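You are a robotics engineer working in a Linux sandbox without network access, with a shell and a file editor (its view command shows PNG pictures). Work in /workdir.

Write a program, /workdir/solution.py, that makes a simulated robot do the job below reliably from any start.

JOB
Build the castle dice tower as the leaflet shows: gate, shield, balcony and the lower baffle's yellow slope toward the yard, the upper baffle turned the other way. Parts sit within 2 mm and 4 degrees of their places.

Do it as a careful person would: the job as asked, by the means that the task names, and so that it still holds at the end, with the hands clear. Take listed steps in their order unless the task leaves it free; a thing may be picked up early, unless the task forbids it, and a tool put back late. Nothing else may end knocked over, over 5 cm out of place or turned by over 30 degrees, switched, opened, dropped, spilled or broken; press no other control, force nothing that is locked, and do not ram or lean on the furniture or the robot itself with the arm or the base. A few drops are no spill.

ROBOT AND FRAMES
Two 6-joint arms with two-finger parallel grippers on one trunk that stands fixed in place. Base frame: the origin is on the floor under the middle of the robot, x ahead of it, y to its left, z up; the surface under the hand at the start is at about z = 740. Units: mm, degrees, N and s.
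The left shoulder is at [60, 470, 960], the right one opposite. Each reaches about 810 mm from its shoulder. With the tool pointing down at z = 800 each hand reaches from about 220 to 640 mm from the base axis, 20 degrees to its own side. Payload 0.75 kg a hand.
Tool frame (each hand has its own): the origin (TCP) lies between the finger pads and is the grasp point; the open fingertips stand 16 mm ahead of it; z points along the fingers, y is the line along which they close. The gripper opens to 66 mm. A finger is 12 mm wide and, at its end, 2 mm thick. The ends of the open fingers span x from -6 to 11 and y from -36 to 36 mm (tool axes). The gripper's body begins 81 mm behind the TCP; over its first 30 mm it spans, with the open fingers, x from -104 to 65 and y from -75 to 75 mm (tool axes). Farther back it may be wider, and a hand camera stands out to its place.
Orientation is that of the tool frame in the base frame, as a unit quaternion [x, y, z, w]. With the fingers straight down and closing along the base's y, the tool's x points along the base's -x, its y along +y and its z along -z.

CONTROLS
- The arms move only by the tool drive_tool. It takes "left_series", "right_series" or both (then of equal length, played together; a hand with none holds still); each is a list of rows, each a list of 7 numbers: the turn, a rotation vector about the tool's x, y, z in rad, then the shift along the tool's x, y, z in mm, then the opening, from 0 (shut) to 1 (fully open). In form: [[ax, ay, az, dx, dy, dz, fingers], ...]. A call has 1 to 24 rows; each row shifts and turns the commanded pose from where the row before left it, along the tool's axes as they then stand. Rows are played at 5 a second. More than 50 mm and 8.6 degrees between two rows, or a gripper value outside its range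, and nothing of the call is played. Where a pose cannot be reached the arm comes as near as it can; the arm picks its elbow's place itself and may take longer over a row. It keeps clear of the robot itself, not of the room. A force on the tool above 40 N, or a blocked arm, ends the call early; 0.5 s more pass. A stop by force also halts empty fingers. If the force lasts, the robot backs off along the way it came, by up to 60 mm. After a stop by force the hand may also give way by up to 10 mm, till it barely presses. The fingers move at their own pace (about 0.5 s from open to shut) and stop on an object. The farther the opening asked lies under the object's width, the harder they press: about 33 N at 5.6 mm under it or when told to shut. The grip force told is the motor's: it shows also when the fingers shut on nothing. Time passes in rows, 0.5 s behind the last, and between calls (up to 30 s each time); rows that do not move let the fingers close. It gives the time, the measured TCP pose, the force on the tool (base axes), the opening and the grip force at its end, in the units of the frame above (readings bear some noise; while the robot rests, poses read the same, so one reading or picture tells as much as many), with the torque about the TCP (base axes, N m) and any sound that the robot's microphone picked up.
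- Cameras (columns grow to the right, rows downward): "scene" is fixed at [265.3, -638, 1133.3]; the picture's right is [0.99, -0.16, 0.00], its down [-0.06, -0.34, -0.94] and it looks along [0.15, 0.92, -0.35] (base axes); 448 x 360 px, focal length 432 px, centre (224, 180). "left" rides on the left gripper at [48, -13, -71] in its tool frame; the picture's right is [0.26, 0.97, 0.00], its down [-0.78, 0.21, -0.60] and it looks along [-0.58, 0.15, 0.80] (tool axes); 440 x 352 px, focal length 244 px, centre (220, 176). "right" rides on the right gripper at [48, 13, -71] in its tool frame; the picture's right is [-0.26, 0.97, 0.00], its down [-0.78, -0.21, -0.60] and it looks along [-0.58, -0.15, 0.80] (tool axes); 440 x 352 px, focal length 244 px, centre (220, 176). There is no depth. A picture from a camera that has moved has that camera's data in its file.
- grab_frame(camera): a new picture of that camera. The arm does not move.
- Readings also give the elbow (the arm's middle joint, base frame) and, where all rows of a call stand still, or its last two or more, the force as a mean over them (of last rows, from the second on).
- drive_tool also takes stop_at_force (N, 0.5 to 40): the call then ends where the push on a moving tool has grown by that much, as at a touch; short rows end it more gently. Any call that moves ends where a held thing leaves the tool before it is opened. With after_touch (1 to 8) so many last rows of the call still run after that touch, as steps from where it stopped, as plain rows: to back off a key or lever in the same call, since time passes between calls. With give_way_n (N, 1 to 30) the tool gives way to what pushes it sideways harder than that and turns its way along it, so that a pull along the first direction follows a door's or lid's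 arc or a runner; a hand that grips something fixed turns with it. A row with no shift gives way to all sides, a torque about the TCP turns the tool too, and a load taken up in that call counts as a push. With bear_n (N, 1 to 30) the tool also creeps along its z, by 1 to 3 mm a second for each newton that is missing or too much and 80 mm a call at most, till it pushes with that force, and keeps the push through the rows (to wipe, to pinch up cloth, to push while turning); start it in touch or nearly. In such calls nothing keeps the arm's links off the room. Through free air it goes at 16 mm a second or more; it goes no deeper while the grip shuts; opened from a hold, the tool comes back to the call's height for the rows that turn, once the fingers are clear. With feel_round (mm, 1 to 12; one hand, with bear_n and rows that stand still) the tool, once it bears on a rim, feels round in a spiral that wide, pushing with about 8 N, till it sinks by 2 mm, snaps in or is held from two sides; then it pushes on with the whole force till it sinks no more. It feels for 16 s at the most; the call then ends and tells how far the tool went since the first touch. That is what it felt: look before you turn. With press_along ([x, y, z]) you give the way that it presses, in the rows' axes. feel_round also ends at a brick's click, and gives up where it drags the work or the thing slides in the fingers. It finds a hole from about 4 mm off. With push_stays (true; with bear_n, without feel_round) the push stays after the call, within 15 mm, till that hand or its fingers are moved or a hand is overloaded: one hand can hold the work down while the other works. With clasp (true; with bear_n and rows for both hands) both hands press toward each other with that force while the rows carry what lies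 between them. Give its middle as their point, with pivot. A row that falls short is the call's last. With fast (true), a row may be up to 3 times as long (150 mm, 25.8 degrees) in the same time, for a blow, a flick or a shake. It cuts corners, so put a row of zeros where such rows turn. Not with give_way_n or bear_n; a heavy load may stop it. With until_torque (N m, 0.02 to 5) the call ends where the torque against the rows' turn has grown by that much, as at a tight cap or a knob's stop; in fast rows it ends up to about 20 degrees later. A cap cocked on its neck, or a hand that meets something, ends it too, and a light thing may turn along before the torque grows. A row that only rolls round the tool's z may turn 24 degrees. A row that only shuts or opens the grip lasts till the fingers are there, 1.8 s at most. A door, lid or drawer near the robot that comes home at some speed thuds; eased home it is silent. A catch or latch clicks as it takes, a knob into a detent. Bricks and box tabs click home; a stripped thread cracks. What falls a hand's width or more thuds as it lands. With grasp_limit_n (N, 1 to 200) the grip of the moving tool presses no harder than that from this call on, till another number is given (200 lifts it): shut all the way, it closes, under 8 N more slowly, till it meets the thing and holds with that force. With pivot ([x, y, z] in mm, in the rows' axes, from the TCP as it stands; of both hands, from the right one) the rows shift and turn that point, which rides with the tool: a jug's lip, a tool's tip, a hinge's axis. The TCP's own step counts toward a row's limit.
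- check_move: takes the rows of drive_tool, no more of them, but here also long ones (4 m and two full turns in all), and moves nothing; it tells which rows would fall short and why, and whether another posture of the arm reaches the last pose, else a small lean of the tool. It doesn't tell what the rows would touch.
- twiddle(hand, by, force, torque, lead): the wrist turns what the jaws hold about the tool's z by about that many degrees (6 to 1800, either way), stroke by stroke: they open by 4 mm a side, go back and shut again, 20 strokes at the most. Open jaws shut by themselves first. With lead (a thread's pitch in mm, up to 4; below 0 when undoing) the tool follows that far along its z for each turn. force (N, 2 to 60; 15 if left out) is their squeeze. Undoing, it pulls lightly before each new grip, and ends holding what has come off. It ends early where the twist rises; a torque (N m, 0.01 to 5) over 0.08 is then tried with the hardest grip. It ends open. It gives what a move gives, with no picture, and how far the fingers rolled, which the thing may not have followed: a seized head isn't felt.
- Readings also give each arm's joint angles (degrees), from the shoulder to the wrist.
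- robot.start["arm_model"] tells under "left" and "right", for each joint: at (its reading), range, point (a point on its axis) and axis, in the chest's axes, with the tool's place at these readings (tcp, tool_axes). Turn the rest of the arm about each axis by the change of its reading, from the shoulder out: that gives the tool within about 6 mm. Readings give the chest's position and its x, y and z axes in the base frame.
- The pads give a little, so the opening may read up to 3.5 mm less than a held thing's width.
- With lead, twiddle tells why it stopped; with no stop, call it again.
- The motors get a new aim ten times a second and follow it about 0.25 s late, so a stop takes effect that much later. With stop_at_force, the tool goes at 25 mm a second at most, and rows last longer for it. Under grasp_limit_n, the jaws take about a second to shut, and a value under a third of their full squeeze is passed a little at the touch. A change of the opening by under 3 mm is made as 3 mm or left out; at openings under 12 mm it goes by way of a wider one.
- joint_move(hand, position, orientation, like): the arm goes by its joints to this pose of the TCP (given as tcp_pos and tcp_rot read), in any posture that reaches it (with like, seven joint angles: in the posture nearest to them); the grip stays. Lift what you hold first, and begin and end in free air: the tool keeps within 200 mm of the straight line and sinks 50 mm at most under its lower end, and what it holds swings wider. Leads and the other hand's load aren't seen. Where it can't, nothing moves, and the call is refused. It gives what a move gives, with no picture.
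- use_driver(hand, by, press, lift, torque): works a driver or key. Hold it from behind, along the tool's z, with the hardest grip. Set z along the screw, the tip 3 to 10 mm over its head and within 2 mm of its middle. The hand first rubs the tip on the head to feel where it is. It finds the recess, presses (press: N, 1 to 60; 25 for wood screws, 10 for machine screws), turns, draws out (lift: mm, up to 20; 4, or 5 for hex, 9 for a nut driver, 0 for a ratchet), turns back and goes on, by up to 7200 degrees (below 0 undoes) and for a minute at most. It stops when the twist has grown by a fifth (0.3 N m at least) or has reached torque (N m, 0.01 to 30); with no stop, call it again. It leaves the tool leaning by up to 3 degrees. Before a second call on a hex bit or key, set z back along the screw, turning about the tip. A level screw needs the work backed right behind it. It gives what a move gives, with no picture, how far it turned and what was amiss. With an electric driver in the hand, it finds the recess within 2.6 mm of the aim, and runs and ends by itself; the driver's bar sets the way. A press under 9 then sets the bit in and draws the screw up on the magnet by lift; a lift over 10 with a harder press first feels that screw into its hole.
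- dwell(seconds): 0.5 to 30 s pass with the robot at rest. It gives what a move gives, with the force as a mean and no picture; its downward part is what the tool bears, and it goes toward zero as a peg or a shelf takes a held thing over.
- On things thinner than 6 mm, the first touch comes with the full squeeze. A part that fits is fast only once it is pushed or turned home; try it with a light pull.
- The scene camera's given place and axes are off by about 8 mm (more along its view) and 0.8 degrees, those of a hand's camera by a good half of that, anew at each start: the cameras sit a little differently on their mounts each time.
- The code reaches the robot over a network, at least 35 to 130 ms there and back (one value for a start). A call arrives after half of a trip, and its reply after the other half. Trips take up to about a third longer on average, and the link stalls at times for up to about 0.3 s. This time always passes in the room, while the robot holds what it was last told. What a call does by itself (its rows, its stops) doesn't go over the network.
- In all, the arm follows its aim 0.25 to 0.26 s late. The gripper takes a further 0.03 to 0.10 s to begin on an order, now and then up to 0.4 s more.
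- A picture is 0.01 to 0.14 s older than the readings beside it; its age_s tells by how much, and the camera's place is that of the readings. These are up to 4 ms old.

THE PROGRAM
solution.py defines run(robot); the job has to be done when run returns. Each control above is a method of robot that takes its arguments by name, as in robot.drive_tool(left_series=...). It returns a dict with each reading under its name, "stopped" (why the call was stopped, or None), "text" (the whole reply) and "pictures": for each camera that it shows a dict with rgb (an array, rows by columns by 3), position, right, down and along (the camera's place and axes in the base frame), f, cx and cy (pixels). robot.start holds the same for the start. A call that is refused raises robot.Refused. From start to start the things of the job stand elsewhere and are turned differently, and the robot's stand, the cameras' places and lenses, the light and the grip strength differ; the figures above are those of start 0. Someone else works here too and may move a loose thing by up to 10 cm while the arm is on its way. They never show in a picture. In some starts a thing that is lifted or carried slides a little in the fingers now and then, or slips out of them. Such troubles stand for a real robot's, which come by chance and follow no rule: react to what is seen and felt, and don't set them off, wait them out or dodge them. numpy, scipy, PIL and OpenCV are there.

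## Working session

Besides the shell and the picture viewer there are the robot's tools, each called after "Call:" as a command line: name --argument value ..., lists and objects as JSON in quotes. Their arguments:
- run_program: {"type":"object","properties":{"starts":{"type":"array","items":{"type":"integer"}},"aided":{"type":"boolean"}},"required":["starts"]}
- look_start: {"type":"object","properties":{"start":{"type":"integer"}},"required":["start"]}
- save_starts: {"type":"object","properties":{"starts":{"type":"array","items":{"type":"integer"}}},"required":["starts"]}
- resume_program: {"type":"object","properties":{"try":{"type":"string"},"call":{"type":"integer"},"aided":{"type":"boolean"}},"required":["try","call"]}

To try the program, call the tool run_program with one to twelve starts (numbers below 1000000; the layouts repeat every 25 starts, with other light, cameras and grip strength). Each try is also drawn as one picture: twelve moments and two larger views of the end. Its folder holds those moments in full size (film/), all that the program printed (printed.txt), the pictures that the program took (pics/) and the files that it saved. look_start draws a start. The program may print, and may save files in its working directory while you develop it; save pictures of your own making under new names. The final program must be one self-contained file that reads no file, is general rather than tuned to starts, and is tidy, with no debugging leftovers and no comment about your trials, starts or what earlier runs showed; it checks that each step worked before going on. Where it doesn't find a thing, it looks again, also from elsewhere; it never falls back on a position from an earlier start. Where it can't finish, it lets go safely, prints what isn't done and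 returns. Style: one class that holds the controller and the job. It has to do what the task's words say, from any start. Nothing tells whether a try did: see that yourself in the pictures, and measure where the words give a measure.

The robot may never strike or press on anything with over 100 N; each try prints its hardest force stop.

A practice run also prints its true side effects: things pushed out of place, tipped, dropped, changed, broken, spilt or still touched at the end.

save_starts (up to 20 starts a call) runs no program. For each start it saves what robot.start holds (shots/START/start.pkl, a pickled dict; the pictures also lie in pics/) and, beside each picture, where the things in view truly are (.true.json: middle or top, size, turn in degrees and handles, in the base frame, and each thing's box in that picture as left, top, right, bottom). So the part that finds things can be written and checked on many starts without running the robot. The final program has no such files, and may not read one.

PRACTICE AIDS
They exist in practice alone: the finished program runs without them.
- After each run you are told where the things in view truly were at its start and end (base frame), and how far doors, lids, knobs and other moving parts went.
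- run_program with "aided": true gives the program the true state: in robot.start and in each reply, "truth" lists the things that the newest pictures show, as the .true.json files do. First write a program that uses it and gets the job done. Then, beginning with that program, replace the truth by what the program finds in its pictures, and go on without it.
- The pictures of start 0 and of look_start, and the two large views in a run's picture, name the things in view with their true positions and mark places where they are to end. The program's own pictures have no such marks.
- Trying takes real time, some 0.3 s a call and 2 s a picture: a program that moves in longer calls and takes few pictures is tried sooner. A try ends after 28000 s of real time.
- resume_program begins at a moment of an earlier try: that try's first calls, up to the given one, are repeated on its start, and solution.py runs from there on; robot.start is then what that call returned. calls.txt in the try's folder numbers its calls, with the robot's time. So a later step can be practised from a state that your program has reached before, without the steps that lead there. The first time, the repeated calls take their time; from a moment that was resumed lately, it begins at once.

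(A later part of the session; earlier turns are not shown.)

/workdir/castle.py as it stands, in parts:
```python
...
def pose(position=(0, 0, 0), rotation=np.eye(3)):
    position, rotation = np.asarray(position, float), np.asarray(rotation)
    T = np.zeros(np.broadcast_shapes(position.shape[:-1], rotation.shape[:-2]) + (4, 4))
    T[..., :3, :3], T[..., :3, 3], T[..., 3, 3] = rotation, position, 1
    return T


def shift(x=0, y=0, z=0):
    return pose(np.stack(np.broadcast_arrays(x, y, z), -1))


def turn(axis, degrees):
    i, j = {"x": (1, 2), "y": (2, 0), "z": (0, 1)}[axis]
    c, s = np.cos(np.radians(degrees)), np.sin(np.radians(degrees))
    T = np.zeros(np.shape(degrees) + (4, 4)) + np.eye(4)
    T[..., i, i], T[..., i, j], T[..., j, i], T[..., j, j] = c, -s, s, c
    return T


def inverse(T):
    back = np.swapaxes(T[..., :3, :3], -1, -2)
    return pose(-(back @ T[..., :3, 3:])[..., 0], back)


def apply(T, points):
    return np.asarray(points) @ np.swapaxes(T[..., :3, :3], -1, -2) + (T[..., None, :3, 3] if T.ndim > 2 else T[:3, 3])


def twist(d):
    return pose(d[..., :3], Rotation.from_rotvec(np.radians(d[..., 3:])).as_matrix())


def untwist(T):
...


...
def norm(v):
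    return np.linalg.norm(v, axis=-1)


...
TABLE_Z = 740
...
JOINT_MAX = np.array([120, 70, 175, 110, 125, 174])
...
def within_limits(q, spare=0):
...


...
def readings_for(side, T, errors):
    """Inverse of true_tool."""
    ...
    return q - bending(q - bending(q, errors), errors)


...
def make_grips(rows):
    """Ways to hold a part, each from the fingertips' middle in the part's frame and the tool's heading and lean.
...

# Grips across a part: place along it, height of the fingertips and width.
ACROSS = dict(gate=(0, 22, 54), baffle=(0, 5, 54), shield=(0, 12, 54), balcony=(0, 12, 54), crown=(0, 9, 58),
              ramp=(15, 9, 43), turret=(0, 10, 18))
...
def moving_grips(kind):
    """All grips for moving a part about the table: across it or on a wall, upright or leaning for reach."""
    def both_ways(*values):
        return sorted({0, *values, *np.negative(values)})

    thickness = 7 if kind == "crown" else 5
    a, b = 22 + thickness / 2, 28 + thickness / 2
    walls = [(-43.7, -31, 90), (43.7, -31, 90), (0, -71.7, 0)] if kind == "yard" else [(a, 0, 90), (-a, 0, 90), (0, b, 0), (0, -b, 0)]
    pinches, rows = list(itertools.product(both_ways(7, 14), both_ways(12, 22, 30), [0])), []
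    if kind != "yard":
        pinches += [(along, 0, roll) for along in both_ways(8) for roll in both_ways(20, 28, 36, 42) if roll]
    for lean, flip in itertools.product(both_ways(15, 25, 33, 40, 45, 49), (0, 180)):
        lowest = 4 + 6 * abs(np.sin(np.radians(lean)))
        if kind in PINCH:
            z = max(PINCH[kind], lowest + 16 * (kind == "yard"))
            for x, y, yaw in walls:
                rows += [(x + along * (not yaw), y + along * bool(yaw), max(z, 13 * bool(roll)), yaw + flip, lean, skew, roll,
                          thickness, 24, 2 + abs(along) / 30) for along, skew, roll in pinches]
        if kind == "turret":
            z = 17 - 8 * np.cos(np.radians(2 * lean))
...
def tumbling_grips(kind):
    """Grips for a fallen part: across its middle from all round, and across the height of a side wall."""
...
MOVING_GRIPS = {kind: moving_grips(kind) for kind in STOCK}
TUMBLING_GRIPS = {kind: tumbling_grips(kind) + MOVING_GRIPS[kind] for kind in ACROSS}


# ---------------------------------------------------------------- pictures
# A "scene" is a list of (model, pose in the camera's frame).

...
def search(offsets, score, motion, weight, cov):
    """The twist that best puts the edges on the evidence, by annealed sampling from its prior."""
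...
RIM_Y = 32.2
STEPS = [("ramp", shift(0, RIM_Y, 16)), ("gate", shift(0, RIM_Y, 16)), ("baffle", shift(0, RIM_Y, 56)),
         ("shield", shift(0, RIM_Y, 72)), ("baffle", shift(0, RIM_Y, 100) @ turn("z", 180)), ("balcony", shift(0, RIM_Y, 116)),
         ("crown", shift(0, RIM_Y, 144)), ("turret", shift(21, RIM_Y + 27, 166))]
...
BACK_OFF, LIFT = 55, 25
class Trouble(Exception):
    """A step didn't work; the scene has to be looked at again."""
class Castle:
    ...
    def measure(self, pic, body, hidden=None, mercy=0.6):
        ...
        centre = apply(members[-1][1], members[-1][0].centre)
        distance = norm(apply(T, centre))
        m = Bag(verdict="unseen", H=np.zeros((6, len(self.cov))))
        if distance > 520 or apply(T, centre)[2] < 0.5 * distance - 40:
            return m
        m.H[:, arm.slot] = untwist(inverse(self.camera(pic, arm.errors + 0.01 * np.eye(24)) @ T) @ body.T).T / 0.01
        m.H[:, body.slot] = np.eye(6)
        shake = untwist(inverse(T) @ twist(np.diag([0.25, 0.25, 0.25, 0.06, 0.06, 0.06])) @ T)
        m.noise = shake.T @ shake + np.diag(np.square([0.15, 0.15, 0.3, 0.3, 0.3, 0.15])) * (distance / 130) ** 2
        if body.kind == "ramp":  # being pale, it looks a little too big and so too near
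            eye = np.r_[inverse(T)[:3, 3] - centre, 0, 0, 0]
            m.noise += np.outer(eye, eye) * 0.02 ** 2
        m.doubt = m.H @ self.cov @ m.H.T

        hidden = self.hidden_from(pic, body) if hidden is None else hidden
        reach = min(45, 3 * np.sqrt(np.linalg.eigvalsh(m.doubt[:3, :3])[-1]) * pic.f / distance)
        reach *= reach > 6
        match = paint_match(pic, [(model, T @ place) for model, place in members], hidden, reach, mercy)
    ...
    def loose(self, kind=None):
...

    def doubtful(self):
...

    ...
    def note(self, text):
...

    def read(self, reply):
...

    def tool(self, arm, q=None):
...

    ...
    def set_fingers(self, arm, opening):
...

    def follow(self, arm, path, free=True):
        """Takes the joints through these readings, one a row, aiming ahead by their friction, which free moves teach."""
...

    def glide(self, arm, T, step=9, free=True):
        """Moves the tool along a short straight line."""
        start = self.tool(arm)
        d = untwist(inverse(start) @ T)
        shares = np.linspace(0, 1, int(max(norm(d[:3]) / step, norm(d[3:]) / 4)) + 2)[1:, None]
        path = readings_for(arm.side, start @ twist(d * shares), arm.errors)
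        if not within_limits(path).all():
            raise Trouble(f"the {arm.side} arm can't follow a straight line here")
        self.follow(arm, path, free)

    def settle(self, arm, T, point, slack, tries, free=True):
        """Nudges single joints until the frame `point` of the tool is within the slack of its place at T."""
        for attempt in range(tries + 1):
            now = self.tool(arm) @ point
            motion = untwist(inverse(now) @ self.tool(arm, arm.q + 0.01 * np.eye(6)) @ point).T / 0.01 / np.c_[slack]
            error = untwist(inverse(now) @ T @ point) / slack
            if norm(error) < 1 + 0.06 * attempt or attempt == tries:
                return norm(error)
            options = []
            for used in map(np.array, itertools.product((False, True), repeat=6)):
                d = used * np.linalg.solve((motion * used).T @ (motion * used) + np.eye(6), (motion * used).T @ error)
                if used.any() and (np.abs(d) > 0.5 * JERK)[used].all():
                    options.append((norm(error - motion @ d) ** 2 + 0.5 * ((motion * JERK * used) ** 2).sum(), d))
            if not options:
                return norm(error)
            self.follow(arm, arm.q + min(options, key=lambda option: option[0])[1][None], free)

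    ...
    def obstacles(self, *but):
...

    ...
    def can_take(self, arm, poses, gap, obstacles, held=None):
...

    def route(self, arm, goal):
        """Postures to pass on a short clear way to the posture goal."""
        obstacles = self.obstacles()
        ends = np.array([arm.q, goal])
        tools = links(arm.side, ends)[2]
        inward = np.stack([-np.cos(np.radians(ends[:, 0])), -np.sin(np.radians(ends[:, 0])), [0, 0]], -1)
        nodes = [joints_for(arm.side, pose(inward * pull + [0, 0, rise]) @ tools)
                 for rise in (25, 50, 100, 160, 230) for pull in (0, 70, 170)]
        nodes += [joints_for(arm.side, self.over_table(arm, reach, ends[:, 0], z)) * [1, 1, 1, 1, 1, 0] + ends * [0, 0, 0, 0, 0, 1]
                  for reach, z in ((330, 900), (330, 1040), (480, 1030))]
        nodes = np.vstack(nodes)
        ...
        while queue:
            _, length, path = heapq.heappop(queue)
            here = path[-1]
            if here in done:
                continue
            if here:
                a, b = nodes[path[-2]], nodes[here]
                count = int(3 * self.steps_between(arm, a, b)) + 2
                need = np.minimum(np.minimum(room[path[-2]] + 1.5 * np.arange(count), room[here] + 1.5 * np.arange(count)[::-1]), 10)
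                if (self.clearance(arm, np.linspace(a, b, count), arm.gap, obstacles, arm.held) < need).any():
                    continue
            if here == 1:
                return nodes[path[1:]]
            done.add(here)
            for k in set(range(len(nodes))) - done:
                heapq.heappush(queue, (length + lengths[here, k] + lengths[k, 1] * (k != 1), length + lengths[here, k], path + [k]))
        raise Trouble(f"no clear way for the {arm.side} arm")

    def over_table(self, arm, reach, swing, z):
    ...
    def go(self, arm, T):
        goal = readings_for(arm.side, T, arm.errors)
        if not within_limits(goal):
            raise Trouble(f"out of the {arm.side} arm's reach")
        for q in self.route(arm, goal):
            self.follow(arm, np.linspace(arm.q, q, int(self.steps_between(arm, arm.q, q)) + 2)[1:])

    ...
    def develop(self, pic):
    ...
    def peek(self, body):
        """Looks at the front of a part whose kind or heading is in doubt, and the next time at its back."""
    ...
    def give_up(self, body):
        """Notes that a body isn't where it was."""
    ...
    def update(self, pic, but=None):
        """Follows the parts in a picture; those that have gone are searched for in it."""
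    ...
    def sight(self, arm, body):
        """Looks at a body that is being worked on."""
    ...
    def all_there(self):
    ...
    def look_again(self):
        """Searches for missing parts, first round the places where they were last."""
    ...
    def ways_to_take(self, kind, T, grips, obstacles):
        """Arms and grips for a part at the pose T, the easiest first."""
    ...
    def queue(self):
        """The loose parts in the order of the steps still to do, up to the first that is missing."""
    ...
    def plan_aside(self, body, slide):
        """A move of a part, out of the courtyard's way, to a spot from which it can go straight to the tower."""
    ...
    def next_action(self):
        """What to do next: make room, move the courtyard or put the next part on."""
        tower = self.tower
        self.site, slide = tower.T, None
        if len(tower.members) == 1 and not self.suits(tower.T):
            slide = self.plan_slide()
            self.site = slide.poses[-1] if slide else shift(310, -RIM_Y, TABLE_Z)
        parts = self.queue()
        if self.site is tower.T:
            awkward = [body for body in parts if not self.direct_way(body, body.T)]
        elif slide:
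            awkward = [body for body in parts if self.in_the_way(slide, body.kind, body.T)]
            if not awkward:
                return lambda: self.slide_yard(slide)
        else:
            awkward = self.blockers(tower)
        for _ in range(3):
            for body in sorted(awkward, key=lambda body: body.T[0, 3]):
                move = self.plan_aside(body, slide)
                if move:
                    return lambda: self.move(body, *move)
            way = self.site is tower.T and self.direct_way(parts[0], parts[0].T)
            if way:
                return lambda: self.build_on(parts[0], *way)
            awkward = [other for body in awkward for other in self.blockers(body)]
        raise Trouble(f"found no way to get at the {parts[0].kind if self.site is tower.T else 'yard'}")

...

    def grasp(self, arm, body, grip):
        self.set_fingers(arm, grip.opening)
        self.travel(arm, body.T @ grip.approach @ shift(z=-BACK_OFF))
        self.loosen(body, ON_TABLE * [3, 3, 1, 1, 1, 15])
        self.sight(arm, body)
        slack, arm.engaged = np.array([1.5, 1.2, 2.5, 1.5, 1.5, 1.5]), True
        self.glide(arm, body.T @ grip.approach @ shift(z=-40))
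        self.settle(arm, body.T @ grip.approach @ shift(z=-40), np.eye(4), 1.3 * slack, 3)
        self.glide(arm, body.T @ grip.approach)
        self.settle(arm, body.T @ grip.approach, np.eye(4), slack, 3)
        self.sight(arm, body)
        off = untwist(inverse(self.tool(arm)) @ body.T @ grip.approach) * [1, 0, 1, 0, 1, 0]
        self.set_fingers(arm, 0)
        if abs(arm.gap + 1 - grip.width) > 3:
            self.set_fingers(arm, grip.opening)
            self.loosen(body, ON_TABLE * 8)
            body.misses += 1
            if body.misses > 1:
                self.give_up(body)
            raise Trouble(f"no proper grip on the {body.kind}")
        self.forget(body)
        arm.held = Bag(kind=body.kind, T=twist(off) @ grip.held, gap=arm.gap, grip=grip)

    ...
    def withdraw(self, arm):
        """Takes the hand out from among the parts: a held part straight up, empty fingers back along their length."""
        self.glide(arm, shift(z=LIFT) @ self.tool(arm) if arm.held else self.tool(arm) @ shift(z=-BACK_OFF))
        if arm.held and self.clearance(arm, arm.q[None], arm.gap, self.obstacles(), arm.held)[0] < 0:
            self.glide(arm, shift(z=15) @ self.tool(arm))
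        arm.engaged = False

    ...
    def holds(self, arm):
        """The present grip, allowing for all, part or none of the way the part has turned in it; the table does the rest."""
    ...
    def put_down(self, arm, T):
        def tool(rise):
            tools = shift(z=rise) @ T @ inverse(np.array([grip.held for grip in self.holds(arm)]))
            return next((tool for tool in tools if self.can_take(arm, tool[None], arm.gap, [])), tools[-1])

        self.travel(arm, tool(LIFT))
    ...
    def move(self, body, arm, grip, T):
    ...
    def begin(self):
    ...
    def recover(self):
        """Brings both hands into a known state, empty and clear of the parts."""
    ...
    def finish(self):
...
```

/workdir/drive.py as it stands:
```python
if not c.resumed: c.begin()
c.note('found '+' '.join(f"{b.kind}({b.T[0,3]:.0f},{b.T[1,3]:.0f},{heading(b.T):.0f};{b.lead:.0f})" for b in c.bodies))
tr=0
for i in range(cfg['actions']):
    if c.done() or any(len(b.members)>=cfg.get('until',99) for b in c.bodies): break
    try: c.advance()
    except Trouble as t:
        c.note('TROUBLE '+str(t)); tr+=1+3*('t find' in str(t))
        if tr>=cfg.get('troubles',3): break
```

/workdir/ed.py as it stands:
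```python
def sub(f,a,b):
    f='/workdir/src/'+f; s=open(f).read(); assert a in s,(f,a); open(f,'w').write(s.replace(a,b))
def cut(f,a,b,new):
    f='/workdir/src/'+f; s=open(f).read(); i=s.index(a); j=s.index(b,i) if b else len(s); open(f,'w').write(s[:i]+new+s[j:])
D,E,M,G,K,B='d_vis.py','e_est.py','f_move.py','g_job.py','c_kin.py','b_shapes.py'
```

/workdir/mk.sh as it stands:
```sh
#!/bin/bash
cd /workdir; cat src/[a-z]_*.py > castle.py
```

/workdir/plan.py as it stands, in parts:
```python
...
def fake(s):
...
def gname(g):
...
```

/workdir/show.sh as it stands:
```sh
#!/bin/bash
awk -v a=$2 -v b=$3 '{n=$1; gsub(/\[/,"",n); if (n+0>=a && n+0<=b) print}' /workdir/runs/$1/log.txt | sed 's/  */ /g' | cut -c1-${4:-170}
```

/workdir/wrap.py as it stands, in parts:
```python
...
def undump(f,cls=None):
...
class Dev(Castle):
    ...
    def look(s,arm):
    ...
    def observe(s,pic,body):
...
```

```bash
cd /workdir && cat > e3.py <<'E'
from ed import *
cut(M,'    def glide(','    def settle(','''    def line(self, arm, T, step):
        """Readings along the straight line from the tool's pose to T."""
        start = self.tool(arm)
        d = untwist(inverse(start) @ T)
        shares = np.linspace(0, 1, int(max(norm(d[:3]) / step, norm(d[3:]) / 4)) + 2)[1:, None]
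        return readings_for(arm.side, start @ twist(d * shares), arm.errors)

    def glide(self, arm, T, step=9, free=True):
        """Moves the tool along a short straight line."""
        path = self.line(arm, T, step)
        if not within_limits(path).all():
            raise Trouble(f"the {arm.side} arm can't follow a straight line here")
        self.follow(arm, path, free)

    def retreat(self, arm, T):
        """Moves the tool away from the parts, as straight and as far towards T as the joints allow."""
        path = np.vstack([arm.q, self.line(arm, T, 9)])
        self.follow(arm, np.minimum(path[np.isfinite(path).all(1)], JOINT_MAX - 1))

''')
sub(G,'''        self.glide(arm, shift(z=LIFT) @ self.tool(arm) if arm.held''','''        self.retreat(arm, shift(z=LIFT) @ self.tool(arm) if arm.held''')
sub(G,'''            self.glide(arm, shift(z=15) @ self.tool(arm))''','''            self.retreat(arm, shift(z=15) @ self.tool(arm))''')
sub(M,'''    def route(self, arm, goal):
        """Postures to pass on a short clear way to the posture goal."""
''','''    def route(self, arm, goal, widening):
        """Postures to pass on a short way to the posture goal, on which the room grows so fast from each end."""
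''')
sub(M,'''                need = np.minimum(np.minimum(room[path[-2]] + 1.5 * np.arange(count), room[here] + 1.5 * np.arange(count)[::-1]), 10)
''','''                growth = widening * np.arange(count)
                need = np.minimum(np.minimum(room[path[-2]] + growth, room[here] + growth[::-1]), 10)
''')
sub(M,'''                return nodes[path[1:]]
''','''                return list(nodes[path[1:]])
''')
sub(M,'''        raise Trouble(f"no clear way for the {arm.side} arm")
''','''        return []
''')
sub(M,'''        for q in self.route(arm, goal):
''','''        way = self.route(arm, goal, 1.5) or self.route(arm, goal, 0)
        if not way:
            raise Trouble(f"no clear way for the {arm.side} arm")
        for q in way:
''')
sub(G,'''            tools = shift(z=rise) @ T @ inverse(np.array([grip.held for grip in self.holds(arm)]))
            return next((tool for tool in tools if self.can_take(arm, tool[None], arm.gap, [])), tools[-1])
''','''            tools = T @ inverse(np.array([grip.held for grip in self.holds(arm)]))
            possible = (tool for tool in tools if self.can_take(arm, shift(z=np.array([2, LIFT])) @ tool, arm.gap, []))
            return shift(z=rise) @ next(possible, tools[-1])
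''')
E
python e3.py && ./mk.sh && cat > cfg.json <<'E'
{"actions":70,"troubles":10,"resume":"/workdir/runs/035_start82/ck0068.pkl","repeat":0}
E
(nohup python t51.py 120 330 > tmp/t51b.txt 2>&1 &)
```

```text
(no output)
```

Call:
resume_program --try "035_start82" --call 68 --aided true

```text
start 82: the program ran to its end; ended at 506 s after 226 calls; force stops 0; side effects: none; picture: runs/036_start82/film.png
truly, at the start (base frame, mm): castle courtyard middle [567.0, 51.0, 754.0], turned -75.0 degrees; beige ramp middle [347.0, -110.0, 755.0], turned -6.0 degrees; gate storey middle [519.0, 236.0, 762.0], turned 45.0 degrees; baffle floor middle [615.0, -88.0, 750.0], turned -103.0 degrees; shield storey middle [556.0, -260.0, 756.0], turned -82.0 degrees; baffle floor middle [571.0, 390.0, 750.0], turned 31.0 degrees; balcony storey middle [515.0, -147.0, 756.0], turned -109.0 degrees; battlements middle [421.0, 139.0, 755.0], turned 157.0 degrees; red roofed turret middle [434.0, 41.0, 758.0], turned -32.0 degrees
truly, at the end (base frame, mm): castle courtyard middle [317.0, -3.0, 754.0], turned -90.0 degrees; gate storey middle [349.0, -3.0, 778.0], turned -90.0 degrees; baffle floor middle [349.0, -3.0, 806.0], turned -89.0 degrees; shield storey middle [349.0, -3.0, 828.0], turned -89.0 degrees; baffle floor middle [349.0, -3.0, 850.0], turned 91.0 degrees; balcony storey middle [345.0, -3.0, 872.0], turned -89.0 degrees; battlements middle [349.0, -3.0, 899.0], turned -89.0 degrees; red roofed turret middle [376.0, -24.0, 924.0], turned 59.0 degrees
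calls 294 real 613 members [9]
```

View /workdir/runs/035_start84/film.png

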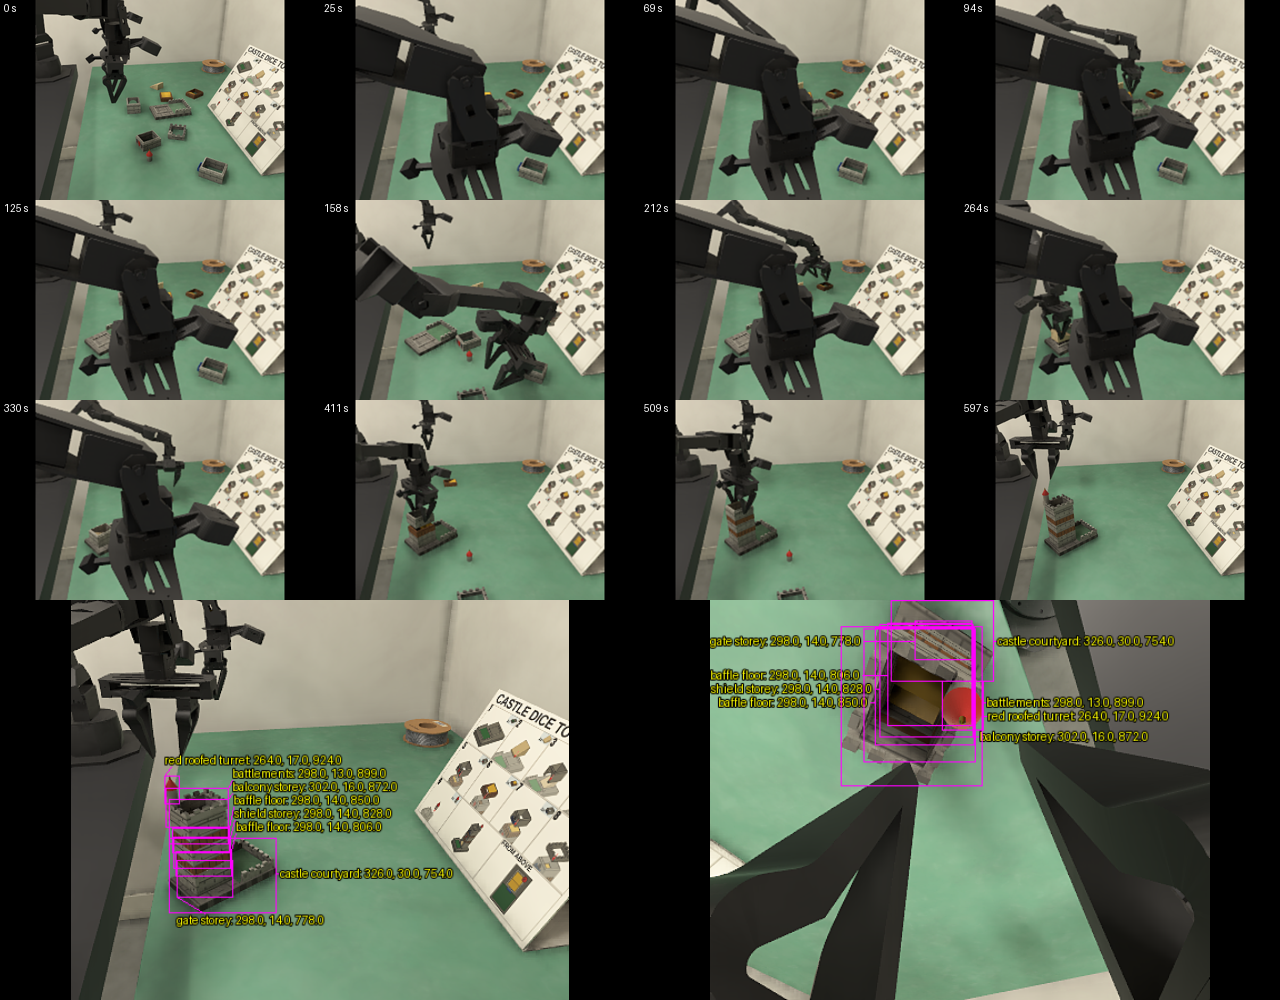

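```bash
cd /workdir && cat sm.sh; ./sm.sh 035 | cut -c1-400; python tries.py 035
```

```text
#!/bin/bash
# summary of runs: sm.sh 017
for d in /workdir/runs/$1_start*; do echo "== $d"; grep -v "^  \|found" $d/log.txt | sed 's/ with the / /; s/ hand$//; s/putting the /+/; s/moving the /mv /; s/: stopped in row \([0-9]*\).*/ r\1/; s/ on / /' | awk '{printf "%s | ", $0} END {print ""}' | sed 's/\[\([0-9]*\) [0-9]*s [0-9]*r\]/\1/g' | cut -c1-1500; done
== /workdir/runs/035_start78
32 sliding the yard left | 50 mv crown right | 72 +ramp left | 103 +gate left | 135 mv shield right | 154 mv baffle right | 173 +baffle left | 199 +shield right | 224 +baffle left | 249 +balcony right | 272 +crown right | 298 +turret right | 353 end | 
== /workdir/runs/035_start79
32 sliding the yard left | 36 TROUBLE the yard isn't where it was | 41 sliding the yard left | 53 mv crown right | 74 +ramp left | 103 +gate left | 132 +baffle right | 158 +shield right | 182 +baffle left | 209 +balcony right | 235 +crown right | 246 TROUBLE the crown slipped out of the right | 251 taking another look at the crown | 253 +crown right | 263 TROUBLE the crown slipped out of the right
== /workdir/runs/035_start81
32 taking another look at the shield | 35 mv baffle left | 53 sliding the yard right | 69 mv baffle left | 73 TROUBLE the baffle isn't where it was | 78 mv baffle left | 97 mv turret right | 120 +ramp right | 145 +gate left | 174 +baffle left | 210 +shield right | 238 +baffle left | 269 +balcony right | 297 +crown right | 324 +turret right | 351 end | 
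== /workdir/runs/035_start82
32 mv turret left | 53 sliding the yard left | 68 mv baffle right | 85 TROUBLE the right arm can't follow a straight line here | 93 TROUBLE the right arm can't follow a straight line here | 93 TROUBLE the right arm can't follow a straight line here | 93 TROUBLE the right arm can't follow a straight line here | 93 TROUBLE the right arm can't follow a straight line here | 93 TROUBLE the right arm ca
== /workdir/runs/035_start83
32 mv baffle left | 52 mv shield right | 72 sliding the yard left | 87 mv baffle left | 106 mv turret right | 126 +ramp left | 153 +gate left | 188 +baffle left | 216 +shield right | 243 +baffle left | 272 +balcony right | 298 +crown right | 323 +turret right | 349 end | 
== /workdir/runs/035_start84
32 mv gate left | 49 sliding the yard left | 65 mv crown right | 85 mv balcony right | 105 mv baffle left | 110 TROUBLE the baffle isn't where it was | 113 mv baffle left | 134 +ramp left | 160 +gate left | 189 +baffle left | 218 +shield right | 251 +baffle left | 278 +balcony right | 304 +crown right | 329 +turret right | 354 end | 
== /workdir/runs/035_start85
32 taking another look at the shield | 34 mv gate left | 54 sliding the yard right | 71 mv crown right | 91 mv ramp left | 115 +ramp left | 143 +gate left | 176 +baffle left | 183 TROUBLE the baffle slipped out of the left | 189 +baffle left | 219 +shield left | 242 +baffle left | 249 TROUBLE the baffle slipped out of the left | 255 +baffle left | 288 +balcony right | 316 +crown right | 339 +turre
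== /workdir/runs/035_start86
32 mv balcony left | 54 sliding the yard left | 70 mv gate left | 89 +ramp left | 117 +gate left | 145 +baffle left | 174 +shield right | 202 +baffle left | 230 +balcony left | 255 +crown left | 279 +turret left | 302 end | 
035_start78 ram+1.1 gat+1.2 baf+2.2 shi+0.3 baf+0.7 bal+0.7 cro+-0.4 tur-8.3@319 tur-8.4@327 tur-8.1@334 tur-8.2@343 tur+0.7
035_start79 ram+1.9 gat+0.9 baf+0.2 shi+0.0 baf+0.4 bal+0.4 cro+2.8 tur+0.9
035_start81 ram+1.2 gat+1.0 baf-5.0@196 baf+2.5 shi+1.2 baf+2.2 bal+0.8 cro+0.6 tur+0.6
035_start82 
035_start83 ram+1.0 gat+1.8 baf+1.7 shi+0.5 baf+1.0 bal+0.6 cro+1.2 tur+0.3
035_start84 ram+2.0 gat+1.2 baf+0.6 shi+1.0 baf+0.5 bal+1.3 cro+-0.5 tur+0.8
035_start85 ram+0.5 gat+1.7 baf+0.8 shi+1.1 baf+1.1 bal+0.4 cro+-0.5 tur+0.2
035_start86 ram+0.7 gat+0.8 baf+1.3 shi+1.7 baf+0.9 bal+0.8 cro+0.4 tur+0.9
{'ramp': '7/7', 'gate': '7/7', 'baffle': '14/15', 'shield': '7/7', 'balcony': '7/7', 'crown': '7/7', 'turret': '7/11'}
```

```bash
cd /workdir && ./show.sh 035_start78 292 353 | cut -c1-200; ./sm.sh 035 | grep -A1 "start79\|start85" | cut -c380-900
```

```text
 [293 501s] settle 3 [-0.18 0.42 1.51 -0.01 -0.16 0.01] > [-0.19 -0.68 0.41 -0.2 -0.02 -0.14] 0.62
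 [294 504s] standoff [ 0.79 -0.36 -0.83 -0.01 -0.04 0.05]
 [295 504s] look67 held 0.5 [-0.1 0.12 -0.1 0.26 0.39 0.15]
 [295 504s] yard found 0.44 0.81 2184 [ 0.67 -0.54 0.55 -0.77 0.17 0.18]
 [295 504s] TRY crown
 [295 504s] standoff [ 0.17 -0.08 -0.72 0.44 0.22 -0.25]
 [298 509s] look68
 [298 509s] yard found 0.48 0.79 1787 [-0.56 0.55 -0.59 -0.07 0.42 -0.47]
 [298 509s] crown found 0.61 0.97 1692 [ 0.31 0.55 -0.84 0.45 0.19 -0.39]
 [298 509s] placed found [ 0.52 0.03 -0.79 0.43 0.19 -0. ]
 [298 509s] standoff [ 0.52 0.03 -0.79 0.43 0.19 -0. ]
[298 509s 837r] putting the turret on with the right hand
 [301 516s] look69
 [301 516s] turret found 0.58 0.95 346 [-0.11 -0.37 0.2 -0.15 0.27 -1.21]
 [302 518s] settle 0 [-1.14 0.63 -2.01 0.03 -0.06 -0.13] > [-1.14 0.63 -2.01 0.03 -0.06 -0.13] 0.95
 [304 522s] settle 1 [ 0.73 -1.42 -1.34 -0.04 0.06 0.27] > [-0.25 1.06 -1.23 -0.21 -0.32 0.05] 1.06
 [305 522s] look70
 [305 522s] turret found 0.59 0.97 481 [-0.3 0.12 0.33 -0.03 0.14 -2.06]
 [308 525s] look71 held 0.6 [-0.08 0.09 -0.3 0.3 0.48 -0.04]
 [311 530s] look72 held 0.57 [ 0. 0.02 0.01 -0.14 0.03 0.04]
 [311 530s] yard found 0.4 0.85 3088 [ 2.03 0.85 -0.69 0.52 -0.57 -0.06]
 [314 534s] look73 held 0.54 [-0.04 -0. 0.03 -0.09 -0.09 0.02]
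 [314 534s] yard found 0.38 0.87 2176 [ 1.31 0.66 -0.72 0.73 -0.74 0.01]
 [317 539s] settle 3 [-1.4 -0.06 0.59 0.08 0.34 -0.07] > [ 0.18 0.23 0.9 -0.16 0.45 0.05] 0.77
 [318 541s] standoff [ 0.34 0.25 7.7 -0.27 0.68 0.07]
 [319 541s] look74 held 0.54 [ 0.02 -0.02 -0.02 0.03 0.03 -0. ]
 [319 541s] yard found 0.39 0.87 2154 [ 0.72 1.06 -1.33 0.78 -0.54 0.33]
 [319 541s] TRY turret
 [319 541s] standoff [ 0. -0.01 7.81 -0.31 0.75 -0.19]
 [322 544s] look75 held 0.56 [ 0.01 -0.01 -0.05 0.02 0.07 0.01]
 [322 544s] yard found 0.38 0.87 2039 [ 0.5 0.41 -0.57 0.67 -0.64 0.11]
 [325 549s] settle 3 [ 1.01 0.24 5.22 -0.19 0.13 -0.05] > [ 0.3 -0.01 1.51 -0.4 0.59 -0.03] 1.01
 [326 552s] standoff [ 1.72 0.43 7.81 -0.51 0.59 -0.03]
 [327 552s] look76 held 0.56 [ 0.01 0.03 -0.01 0.03 0.05 0. ]
 [327 552s] yard found 0.4 0.88 2124 [ 0.41 -0.18 -0.07 -0.16 -0.38 0.1 ]
 [327 552s] TRY turret
 [327 552s] standoff [ 1.67 0.5 7.83 -0.54 0.63 -0.15]
 [330 555s] look77 held 0.55 [-0.04 -0.02 0.05 -0.09 -0.03 0.03]
 [330 555s] yard found 0.4 0.87 2084 [ 0.45 0.22 -0.41 0.49 -0.59 -0.1 ]
 [332 558s] settle 2 [-0. -0.32 2.5 0.11 0.1 -0.16] > [-0.17 0.47 0.47 0.24 0.43 -0.13] 1.06
 [333 560s] standoff [ 0.8 0.68 7.77 0.13 0.55 -0.13]
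 [334 560s] look78 held 0.56 [-0. -0.01 0.02 0.02 0.06 0. ]
 [334 560s] yard found 0.39 0.88 2136 [-0.06 0.1 -0.62 0.18 -0.27 0.15]
 [334 560s] TRY turret
 [334 560s] standoff [ 1.16 0.55 7.78 0.1 0.61 -0.22]
 [337 564s] look79 held 0.56 [-0. 0. -0.03 0.03 0.03 0.01]
 [337 564s] yard found 0.4 0.86 2156 [ 0.14 0.23 -0.19 0.32 -0.53 -0.02]
 [341 570s] settle 4 [-1.22 -0.71 1.57 -0.21 0.18 -0.03] > [ 0.21 -0.3 0.16 -0.17 0.3 -0.28] 0.76
 [342 572s] standoff [ 0.88 0. 7.76 -0.28 0.42 -0.28]
 [343 572s] look80 held 0.55 [ 0.01 0.01 -0.02 0.08 0.09 -0. ]
 [343 572s] yard found 0.4 0.88 2148 [ 0.17 -0.17 -0.48 0.08 -0.25 0.01]
 [343 572s] TRY turret
 [343 572s] standoff [ 1.03 0.14 7.81 -0.39 0.47 -0.3 ]
 [346 575s] look81 held 0.57 [-0.03 -0. 0.06 -0.1 -0.08 0.03]
 [346 575s] yard found 0.4 0.86 2141 [ 0.19 0.08 0. 0.18 -0.51 -0.21]
 [348 578s] settle 2 [-0.87 -0.85 2.74 0.07 0.33 -0.03] > [-0.04 -0.17 -0.48 0.21 0.46 -0.32] 0.5
 [349 581s] standoff [-0.65 -0.86 -0.1 -0.2 1.4 -0.35]
 [350 581s] look82 held 0.54 [ 0. 0.01 -0. 0.08 0. -0.01]
 [350 581s] yard found 0.42 0.87 2340 [ 0.84 0.38 -0.15 0.25 -0.64 -0.11]
 [350 581s] TRY turret
 [350 581s] standoff [-1.18 -0.62 -0.09 -0.26 1.38 -0.26]
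 [353 586s] look83
 [353 586s] yard found 0.45 0.87 1855 [-0.35 0.55 -0.74 0.39 -0.59 0.01]
 [353 586s] turret found 0.53 0.96 308 [-1.63 -0.28 -0.33 -0.22 1.01 0.01]
 [353 586s] placed found [-1.16 -0.67 -0.27 -0.15 0.76 0.02]
 [353 586s] standoff [-1.16 -0.67 -0.27 -0.15 0.76 0.02]
[353 586s 982r] end

pped out of the right | 268 taking another look at the crown | 270 +crown right | 295 +turret left | 322 end | 


wn right | 339 +turret right | 367 end | 
```

```bash
cd /workdir && cat > t56.py <<'E'
# after a seated try: how far is the held part from its place, with the tower loosened and re-measured
from wrap import *
import re
res={}
for f in sorted(glob.glob('runs/03[35]_start*/log.txt')):
    L=open(f).read().split('\n'); run=f.split('/')[1]; k=0
    for i,l in enumerate(L):
        m=re.search(r'\] look(\d+) held',l)
        if m: k=int(m[1])
        if 'TRY' in l and l.split()[-1] in ('shield','baffle','balcony','crown','turret'):
            c=undump(f'runs/{run}/look{k:03d}.pkl'); pic=c.develop(c.raw); arm=pic.arm; t=c.tower; step=len(t.members)-1
            c.observe(pic,t); P=t.T@shift(*STEPS[step][1][:3,3]); e=(inverse(P)@c.tool(arm)@arm.held.T)[:3,3]
            if e[2]<2.5: res.setdefault(step,[]).append(e)
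for s,v in sorted(res.items()): v=np.array(v); print(s,STEPS[s][0],len(v),'mean',v.mean(0),'sd',v.std(0),'max',np.abs(v).max(0))
E
python t56.py; cat > e4.py <<'E'
from ed import *
sub(E,'''        m.noise = shake.T @ shake + np.diag(np.square([0.15, 0.15, 0.3, 0.3, 0.3, 0.15])) * (distance / 130) ** 2
''','''        blur = untwist(pose(centre) @ twist(np.diag([0.15, 0.15, 0.3, 0.3, 0.3, 0.15])) @ pose(-centre)) * distance / 130
        m.noise = shake.T @ shake + blur.T @ blur
''')
E
python e4.py && ./mk.sh && python t56.py; grep FAIL tmp/t51b.txt | cut -c1-250; grep -c OK tmp/t51b.txt
```

```text
2 baffle 15 mean [-0.18 -0.16  0.94] sd [0.46 0.54 0.49] max [1.12 0.96 1.93]
3 shield 15 mean [ 0.13 -0.1   0.66] sd [0.3  0.38 0.4 ] max [0.72 0.82 1.36]
4 baffle 15 mean [-0.32 -0.16  0.62] sd [0.63 0.4  0.49] max [1.73 0.96 1.96]
5 balcony 15 mean [-0.05 -0.19  0.56] sd [0.52 0.67 0.33] max [1.22 1.34 1.34]
6 crown 15 mean [-0.22 -0.18 -0.06] sd [0.72 0.57 0.54] max [1.23 1.04 1.03]
7 turret 15 mean [ 0.19  0.5  -0.73] sd [1.09 0.63 0.86] max [3.3  1.27 2.51]
2 baffle 15 mean [ 0.   -0.12  0.95] sd [0.46 0.43 0.49] max [0.8  0.76 1.94]
3 shield 15 mean [0.05 0.04 0.65] sd [0.35 0.31 0.42] max [0.69 0.61 1.36]
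4 baffle 15 mean [-0.05 -0.03  0.61] sd [0.51 0.48 0.49] max [0.8  1.1  1.98]
5 balcony 15 mean [-0.   -0.23  0.56] sd [0.57 0.52 0.32] max [1.3  1.06 1.33]
6 crown 15 mean [-0.09 -0.08 -0.07] sd [0.43 0.65 0.54] max [1.08 1.61 1.02]
7 turret 15 mean [ 0.56  0.08 -0.73] sd [0.8  0.7  0.85] max [2.13 1.61 2.51]
127 FAIL 5 5s balc:la0/0.0>370,200,-15 SLIDE12:rp0/2.0>269,-25,-40(sw-8) baff:ra25/2.8>410,-220,-75 shie:rp25/4.5>470,-380,-15 TROUBLE found no way to get at the ramp
165 FAIL 3 4s balc:ra0/0.0>430,-320,150 SLIDE12:lp0/2.0>322,14,80(sw101) TROUBLE found no way to get at the ramp
198 FAIL 3 4s SLIDE12:rp0/2.0>284,32,-170(sw-15) shie:rp25/4.5>450,-300,180 TROUBLE found no way to get at the ramp
198
```

```bash
cd /workdir && python t54.py 127 165 198 | grep "ramp\|TROUB"; cat > t57.py <<'E'
# graspable headings against distance from the shoulder
from plan import *
c=fake(1); c.headroom=None
for a in c.arms.values(): a.errors*=0
for kind in STOCK:
    row=[]
    for r in (660,680,690,700,710,720,730,740):
        row.append(sum(any(True for _ in c.ways_to_take(kind,shift(60+r,470,740)@turn('z',h),MOVING_GRIPS[kind],[])) for h in range(0,360,10)))
    print(kind,row,flush=True)
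E
python t57.py
```

```text
127 balc:la0/0.0>370,200,-15 SLIDE12:rp0/2.0>269,-25,-40(sw-8) baff:ra25/2.8>410,-220,-75 shie:rp25/4.5>470,-380,-15 TROUBLE found no way to get at the ramp
    ramp [657. -95.] 17 reach 705 head 92 room 92 51 0 0
165 balc:ra0/0.0>430,-320,150 SLIDE12:lp0/2.0>322,14,80(sw101) TROUBLE found no way to get at the ramp
    ramp [742. 500.] -15 reach 683 head 296 room 296 136 0 0
198 SLIDE12:rp0/2.0>284,32,-170(sw-15) shie:rp25/4.5>450,-300,180 TROUBLE found no way to get at the ramp
    ramp [643. 148.] 165 reach 666 head 181 room 181 286 0 0
yard [36, 36, 36, 36, 36, 35, 31, 23]
ramp [33, 30, 27, 26, 23, 14, 12, 11]
gate [36, 36, 36, 36, 36, 36, 36, 36]
baffle [36, 36, 36, 36, 36, 36, 36, 29]
shield [36, 36, 36, 36, 36, 36, 28, 10]
balcony [36, 36, 36, 36, 36, 36, 28, 10]
crown [36, 36, 36, 36, 36, 36, 36, 34]
turret [36, 36, 36, 36, 36, 36, 0, 0]
```

```bash
cd /workdir && cat > e5.py <<'E'
from ed import *
sub(K,'both_ways(15, 25, 33, 40, 45, 49), (0, 180)','LEANS, (0, 180)')
sub(K,'''    def both_ways(*values):
        return sorted({0, *values, *np.negative(values)})

''','')
sub(K,'''# Grips across a part:''','''def both_ways(*values):
    return sorted({0, *values, *np.negative(values)})


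LEANS = both_ways(15, 25, 33, 40, 45, 49, 53, 56)
# Grips across a part:''')
sub(K,'''TUMBLING_GRIPS = {kind: tumbling_grips(kind) + MOVING_GRIPS[kind] for kind in ACROSS}
''','''TUMBLING_GRIPS = {kind: tumbling_grips(kind) + MOVING_GRIPS[kind] for kind in ACROSS}
# Places behind a corner of the ramp from which the opening fingers push it round.
NUDGES = make_grips([(x * (18 - abs(lean) / 5), 48, 12, flip, lean, skew, 0, 12, 12, 0)
                     for x in (1, -1) for flip in (0, 180) for lean in LEANS for skew in both_ways(12, 22, 32, 42)])
''')
sub(G,'''    def grasp(self, arm, body, grip):
        self.set_fingers''','''    def reach_for(self, arm, body, grip):
        self.set_fingers''')
sub(G,'''        self.sight(arm, body)
        off = untwist''','''        self.sight(arm, body)

    def nudge(self, body, arm, grip):
        self.note(f"pushing the {body.kind} round with the {arm.side} hand")
        self.reach_for(arm, body, grip)
        self.set_fingers(arm, 66)
        self.give_up(body)
        self.withdraw(arm)
        self.update(self.look(arm))

    def grasp(self, arm, body, grip):
        self.reach_for(arm, body, grip)
        off = untwist''')
sub(G,'''        raise Trouble(f"found no way to get at''','''        for body in self.loose("ramp"):
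            for way in self.ways_to_take("ramp", body.T, NUDGES, self.obstacles(body)):
                return lambda: self.nudge(body, *way)
        raise Trouble(f"found no way to get at''')
E
python e5.py && ./mk.sh && cat >> t57.py <<'E'
for r in (660,690,720):
    row=''
    for h in range(0,360,10):
        T=shift(60+r,470,740)@turn('z',h)
        if any(True for _ in c.ways_to_take('ramp',T,MOVING_GRIPS['ramp'],[])): row+='. '
        else:
            w=next(c.ways_to_take('ramp',T,NUDGES,[]),None)
            row+=(f"{h}:{apply(w[1].approach,[3,0,16])[0]:.0f}/{gname(w[1])} " if w else f'{h}:X ')
    print(r,row)
E
sed -i 's/for r in (660,680,690,700,710,720,730,740)/for r in (700,720,730,740,750)/' t57.py; python t57.py
```

```text
yard [36, 35, 31, 25, 19]
ramp [30, 23, 13, 11, 3]
gate [36, 36, 36, 36, 16]
baffle [36, 36, 36, 29, 11]
shield [36, 36, 28, 14, 0]
balcony [36, 36, 28, 14, 0]
crown [36, 36, 36, 34, 23]
turret [36, 36, 12, 0, 0]
660 . . . . . . . . . . . . . . . . . . . . . . . . . . . . . . . . . . . . 
690 0:-13/a25/4.9 . . . . . . . . . . . . . . . . . 180:10/a40/4.0 . . . . . . . . . . . . . . . . . 
720 0:-10/a40/6.4 10:-10/a40/4.0 20:-11/a33/3.3 . . . . . . . . . . . . . . 170:10/a40/4.0 180:10/a40/4.0 190:9/a45/4.5 200:X . 220:X 230:X . . . . . . . 310:X 320:X . 340:X 350:-9/a45/4.5 
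```

```bash
cd /workdir && cat > e6.py <<'E'
from ed import *
sub(G,'''            for way in self.ways_to_take("ramp", body.T, NUDGES, self.obstacles(body)):
                return lambda: self.nudge(body, *way)
''','''            way = next(self.ways_to_take("ramp", body.T, NUDGES, self.obstacles(body)), None)
            if way and not any(self.ways_to_take("ramp", body.T, MOVING_GRIPS["ramp"], [])):
                return lambda: self.nudge(body, *way)
''')
E
python e6.py && ./mk.sh && cp drive.py drive_normal.py && cat > drive.py <<'E'
c.begin()
c.site=shift(310,-RIM_Y,TABLE_Z)
def lean(g): return np.degrees(np.arccos(-inverse(g.held)[2,2]))
def askew(g): return norm(untwist(g.held@g.approach)[3:])
def settle_all():
    c.recover()
    for _ in range(4):
        if c.doubtful(): c.peek(c.doubtful()[0])
        elif not c.all_there(): c.look_again()
    c.hints=[]; c.queue()
for i in range(2):
    try:
        settle_all(); b=c.loose('ramp')[0]; T=b.T
        w=next(c.ways_to_take('ramp',b.T,[g for g in NUDGES if lean(g)>30],c.obstacles(b)),None) or next(c.ways_to_take('ramp',b.T,NUDGES,c.obstacles(b)),None)
        if not w: c.note('no nudge'); break
        c.note(f'NUDGE lean {lean(w[1]):.0f} cost {w[1].cost:.1f}'); c.nudge(b,*w); settle_all(); c.note(f'NUDGED {untwist(inverse(T)@c.loose("ramp")[0].T)}')
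    except Trouble as t: c.note('TROUBLE '+str(t))
for k in MOVING_GRIPS: MOVING_GRIPS[k]=[g for g in MOVING_GRIPS[k] if lean(g)>52 and (k=='turret' or askew(g)>21) or k!='ramp' and askew(g)>35]
for kind in ['ramp','turret','baffle','shield','balcony','crown','gate']:
    try:
        settle_all(); b=max(c.loose(kind),key=lambda b:b.T[0,3]); mv=c.plan_aside(b,None)
        if not mv: c.note('none '+kind); continue
        c.note(f'GRIP {kind} lean {lean(mv[1]):.0f} askew {askew(mv[1]):.0f} w{mv[1].width:.0f}'); c.move(b,*mv); c.note('MOVED')
    except Trouble as t: c.note('TROUBLE '+str(t))
c.finish()
E
echo '{"actions":70,"troubles":10,"resume":"","repeat":0}' > cfg.json
```

```text
(no output)
```

Call:
run_program --starts '[110,103,102,104,108]' --aided true

```text
start 110: the program ran to its end; ended at 303 s after 163 calls; force stops 0; side effects: none; picture: runs/037_start110/film.png
truly, at the start (base frame, mm): castle courtyard middle [462.0, -94.0, 754.0], turned -99.0 degrees; beige ramp middle [666.0, 122.0, 755.0], turned -117.0 degrees; gate storey middle [361.0, 34.0, 762.0], turned 144.0 degrees; baffle floor middle [491.0, 268.0, 750.0], turned 142.0 degrees; shield storey middle [363.0, 144.0, 756.0], turned -63.0 degrees; baffle floor middle [516.0, 142.0, 750.0], turned 69.0 degrees; balcony storey middle [572.0, -242.0, 756.0], turned -78.0 degrees; battlements middle [644.0, -52.0, 755.0], turned -4.0 degrees; red roofed turret middle [368.0, -228.0, 758.0], turned 72.0 degrees
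truly, at the end (base frame, mm): castle courtyard middle [462.0, -94.0, 754.0], turned -99.0 degrees; beige ramp middle [445.0, 422.0, 755.0], turned 121.0 degrees; gate storey middle [444.0, 562.0, 762.0], turned -29.0 degrees; baffle floor middle [491.0, 268.0, 750.0], turned 142.0 degrees; shield storey middle [363.0, 144.0, 756.0], turned -63.0 degrees; baffle floor middle [363.0, 281.0, 750.0], turned -165.0 degrees; balcony storey middle [469.0, -419.0, 756.0], turned 31.0 degrees; battlements middle [487.0, -256.0, 755.0], turned 135.0 degrees; red roofed turret middle [387.0, -296.0, 758.0], turned 162.0 degrees
Not done: ramp, gate, baffle, shield, baffle, balcony, crown, turret
calls 163 real 382 members [1]

start 103: the program ran to its end; ended at 217 s after 121 calls; force stops 0; side effects: none; picture: runs/037_start103/film.png
truly, at the start (base frame, mm): castle courtyard middle [402.0, 90.0, 754.0], turned -60.0 degrees; beige ramp middle [571.0, 123.0, 755.0], turned -114.0 degrees; gate storey middle [468.0, 265.0, 762.0], turned -48.0 degrees; baffle floor middle [610.0, -13.0, 750.0], turned -88.0 degrees; shield storey middle [503.0, -38.0, 756.0], turned 106.0 degrees; baffle floor middle [506.0, 362.0, 750.0], turned -65.0 degrees; balcony storey middle [378.0, -154.0, 756.0], turned 113.0 degrees; battlements middle [631.0, -209.0, 755.0], turned 180.0 degrees; red roofed turret middle [487.0, -189.0, 758.0], turned -50.0 degrees; leaflet middle [785.0, 65.0, 873.0], turned -81.0 degrees
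truly, at the end (base frame, mm): castle courtyard middle [402.0, 90.0, 754.0], turned -60.0 degrees; beige ramp middle [571.0, 123.0, 755.0], turned -114.0 degrees; gate storey middle [399.0, 280.0, 762.0], turned 86.0 degrees; baffle floor middle [610.0, -13.0, 750.0], turned -88.0 degrees; shield storey middle [469.0, -420.0, 756.0], turned 135.0 degrees; baffle floor middle [506.0, 362.0, 750.0], turned -65.0 degrees; balcony storey middle [366.0, -201.0, 756.0], turned -75.0 degrees; battlements middle [690.0, -205.0, 755.0], turned -177.0 degrees; red roofed turret middle [410.0, -300.0, 758.0], turned -6.0 degrees
Not done: ramp, gate, baffle, shield, baffle, balcony, crown, turret
calls 121 real 274 members [1]

start 102: the program ran to its end; ended at 323 s after 175 calls; force stops 0; side effects: none; picture: runs/037_start102/film.png
truly, at the start (base frame, mm): castle courtyard middle [480.0, 55.0, 754.0], turned 70.0 degrees; beige ramp middle [600.0, 255.0, 755.0], turned -43.0 degrees; gate storey middle [462.0, 241.0, 762.0], turned 37.0 degrees; baffle floor middle [631.0, 91.0, 750.0], turned 166.0 degrees; shield storey middle [299.0, -49.0, 756.0], turned 16.0 degrees; baffle floor middle [747.0, 347.0, 750.0], turned 10.0 degrees; balcony storey middle [473.0, -105.0, 756.0], turned 169.0 degrees; battlements middle [616.0, -72.0, 755.0], turned -151.0 degrees; red roofed turret middle [660.0, -210.0, 758.0], turned -23.0 degrees
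truly, at the end (base frame, mm): castle courtyard middle [480.0, 55.0, 754.0], turned 70.0 degrees; beige ramp middle [593.0, 219.0, 755.0], turned -19.0 degrees; gate storey middle [433.0, 260.0, 762.0], turned -180.0 degrees; baffle floor middle [631.0, 91.0, 750.0], turned 166.0 degrees; shield storey middle [299.0, -49.0, 756.0], turned 16.0 degrees; baffle floor middle [473.0, 440.0, 750.0], turned -135.0 degrees; balcony storey middle [387.0, -220.0, 756.0], turned -90.0 degrees; battlements middle [472.0, -460.0, 755.0], turned -135.0 degrees; red roofed turret middle [433.0, -338.0, 758.0], turned 147.0 degrees
Not done: ramp, gate, baffle, shield, baffle, balcony, crown, turret
calls 175 real 411 members [1]

start 104: the program ran to its end; ended at 285 s after 167 calls; force stops 0; side effects: none; picture: runs/037_start104/film.png
truly, at the start (base frame, mm): castle courtyard middle [356.0, 58.0, 754.0], turned 174.0 degrees; beige ramp middle [589.0, 313.0, 755.0], turned -98.0 degrees; gate storey middle [478.0, 213.0, 762.0], turned 88.0 degrees; baffle floor middle [449.0, -74.0, 750.0], turned 88.0 degrees; shield storey middle [407.0, -207.0, 756.0], turned 111.0 degrees; baffle floor middle [644.0, 237.0, 750.0], turned 88.0 degrees; balcony storey middle [598.0, -228.0, 756.0], turned 82.0 degrees; battlements middle [561.0, -56.0, 755.0], turned 163.0 degrees; red roofed turret middle [446.0, 30.0, 758.0], turned 38.0 degrees
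truly, at the end (base frame, mm): castle courtyard middle [356.0, 58.0, 754.0], turned 174.0 degrees; beige ramp middle [545.0, 291.0, 755.0], turned -79.0 degrees; gate storey middle [404.0, 257.0, 762.0], turned 60.0 degrees; baffle floor middle [449.0, -74.0, 750.0], turned 88.0 degrees; shield storey middle [406.0, -259.0, 756.0], turned -135.0 degrees; baffle floor middle [466.0, 437.0, 750.0], turned 89.0 degrees; balcony storey middle [467.0, -415.0, 756.0], turned 150.0 degrees; battlements middle [525.0, -300.0, 755.0], turned -89.0 degrees; red roofed turret middle [446.0, 30.0, 758.0], turned 38.0 degrees
Not done: ramp, gate, baffle, shield, baffle, balcony, crown, turret
calls 167 real 357 members [1]

start 108: the program ran to its end; ended at 355 s after 190 calls; force stops 0; side effects: none; picture: runs/037_start108/film.png
truly, at the start (base frame, mm): castle courtyard middle [590.0, 19.0, 754.0], turned 70.0 degrees; beige ramp middle [449.0, 301.0, 755.0], turned -66.0 degrees; gate storey middle [615.0, 319.0, 762.0], turned -84.0 degrees; baffle floor middle [633.0, 235.0, 750.0], turned 105.0 degrees; shield storey middle [429.0, -74.0, 756.0], turned -20.0 degrees; baffle floor middle [403.0, 53.0, 750.0], turned 51.0 degrees; balcony storey middle [431.0, -220.0, 756.0], turned -121.0 degrees; battlements middle [578.0, -203.0, 755.0], turned 180.0 degrees; red roofed turret middle [644.0, -151.0, 758.0], turned -65.0 degrees
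truly, at the end (base frame, mm): castle courtyard middle [590.0, 19.0, 754.0], turned 70.0 degrees; beige ramp middle [408.0, 300.0, 755.0], turned 32.0 degrees; gate storey middle [527.0, 322.0, 762.0], turned 151.0 degrees; baffle floor middle [462.0, 444.0, 750.0], turned 61.0 degrees; shield storey middle [372.0, -317.0, 756.0], turned 136.0 degrees; baffle floor middle [403.0, 53.0, 750.0], turned 51.0 degrees; balcony storey middle [452.0, -220.0, 756.0], turned 0.0 degrees; battlements middle [547.0, -123.0, 755.0], turned 178.0 degrees; red roofed turret middle [455.0, -378.0, 758.0], turned 96.0 degrees
Not done: ramp, gate, baffle, shield, baffle, balcony, crown, turret
calls 190 real 450 members [1]
```

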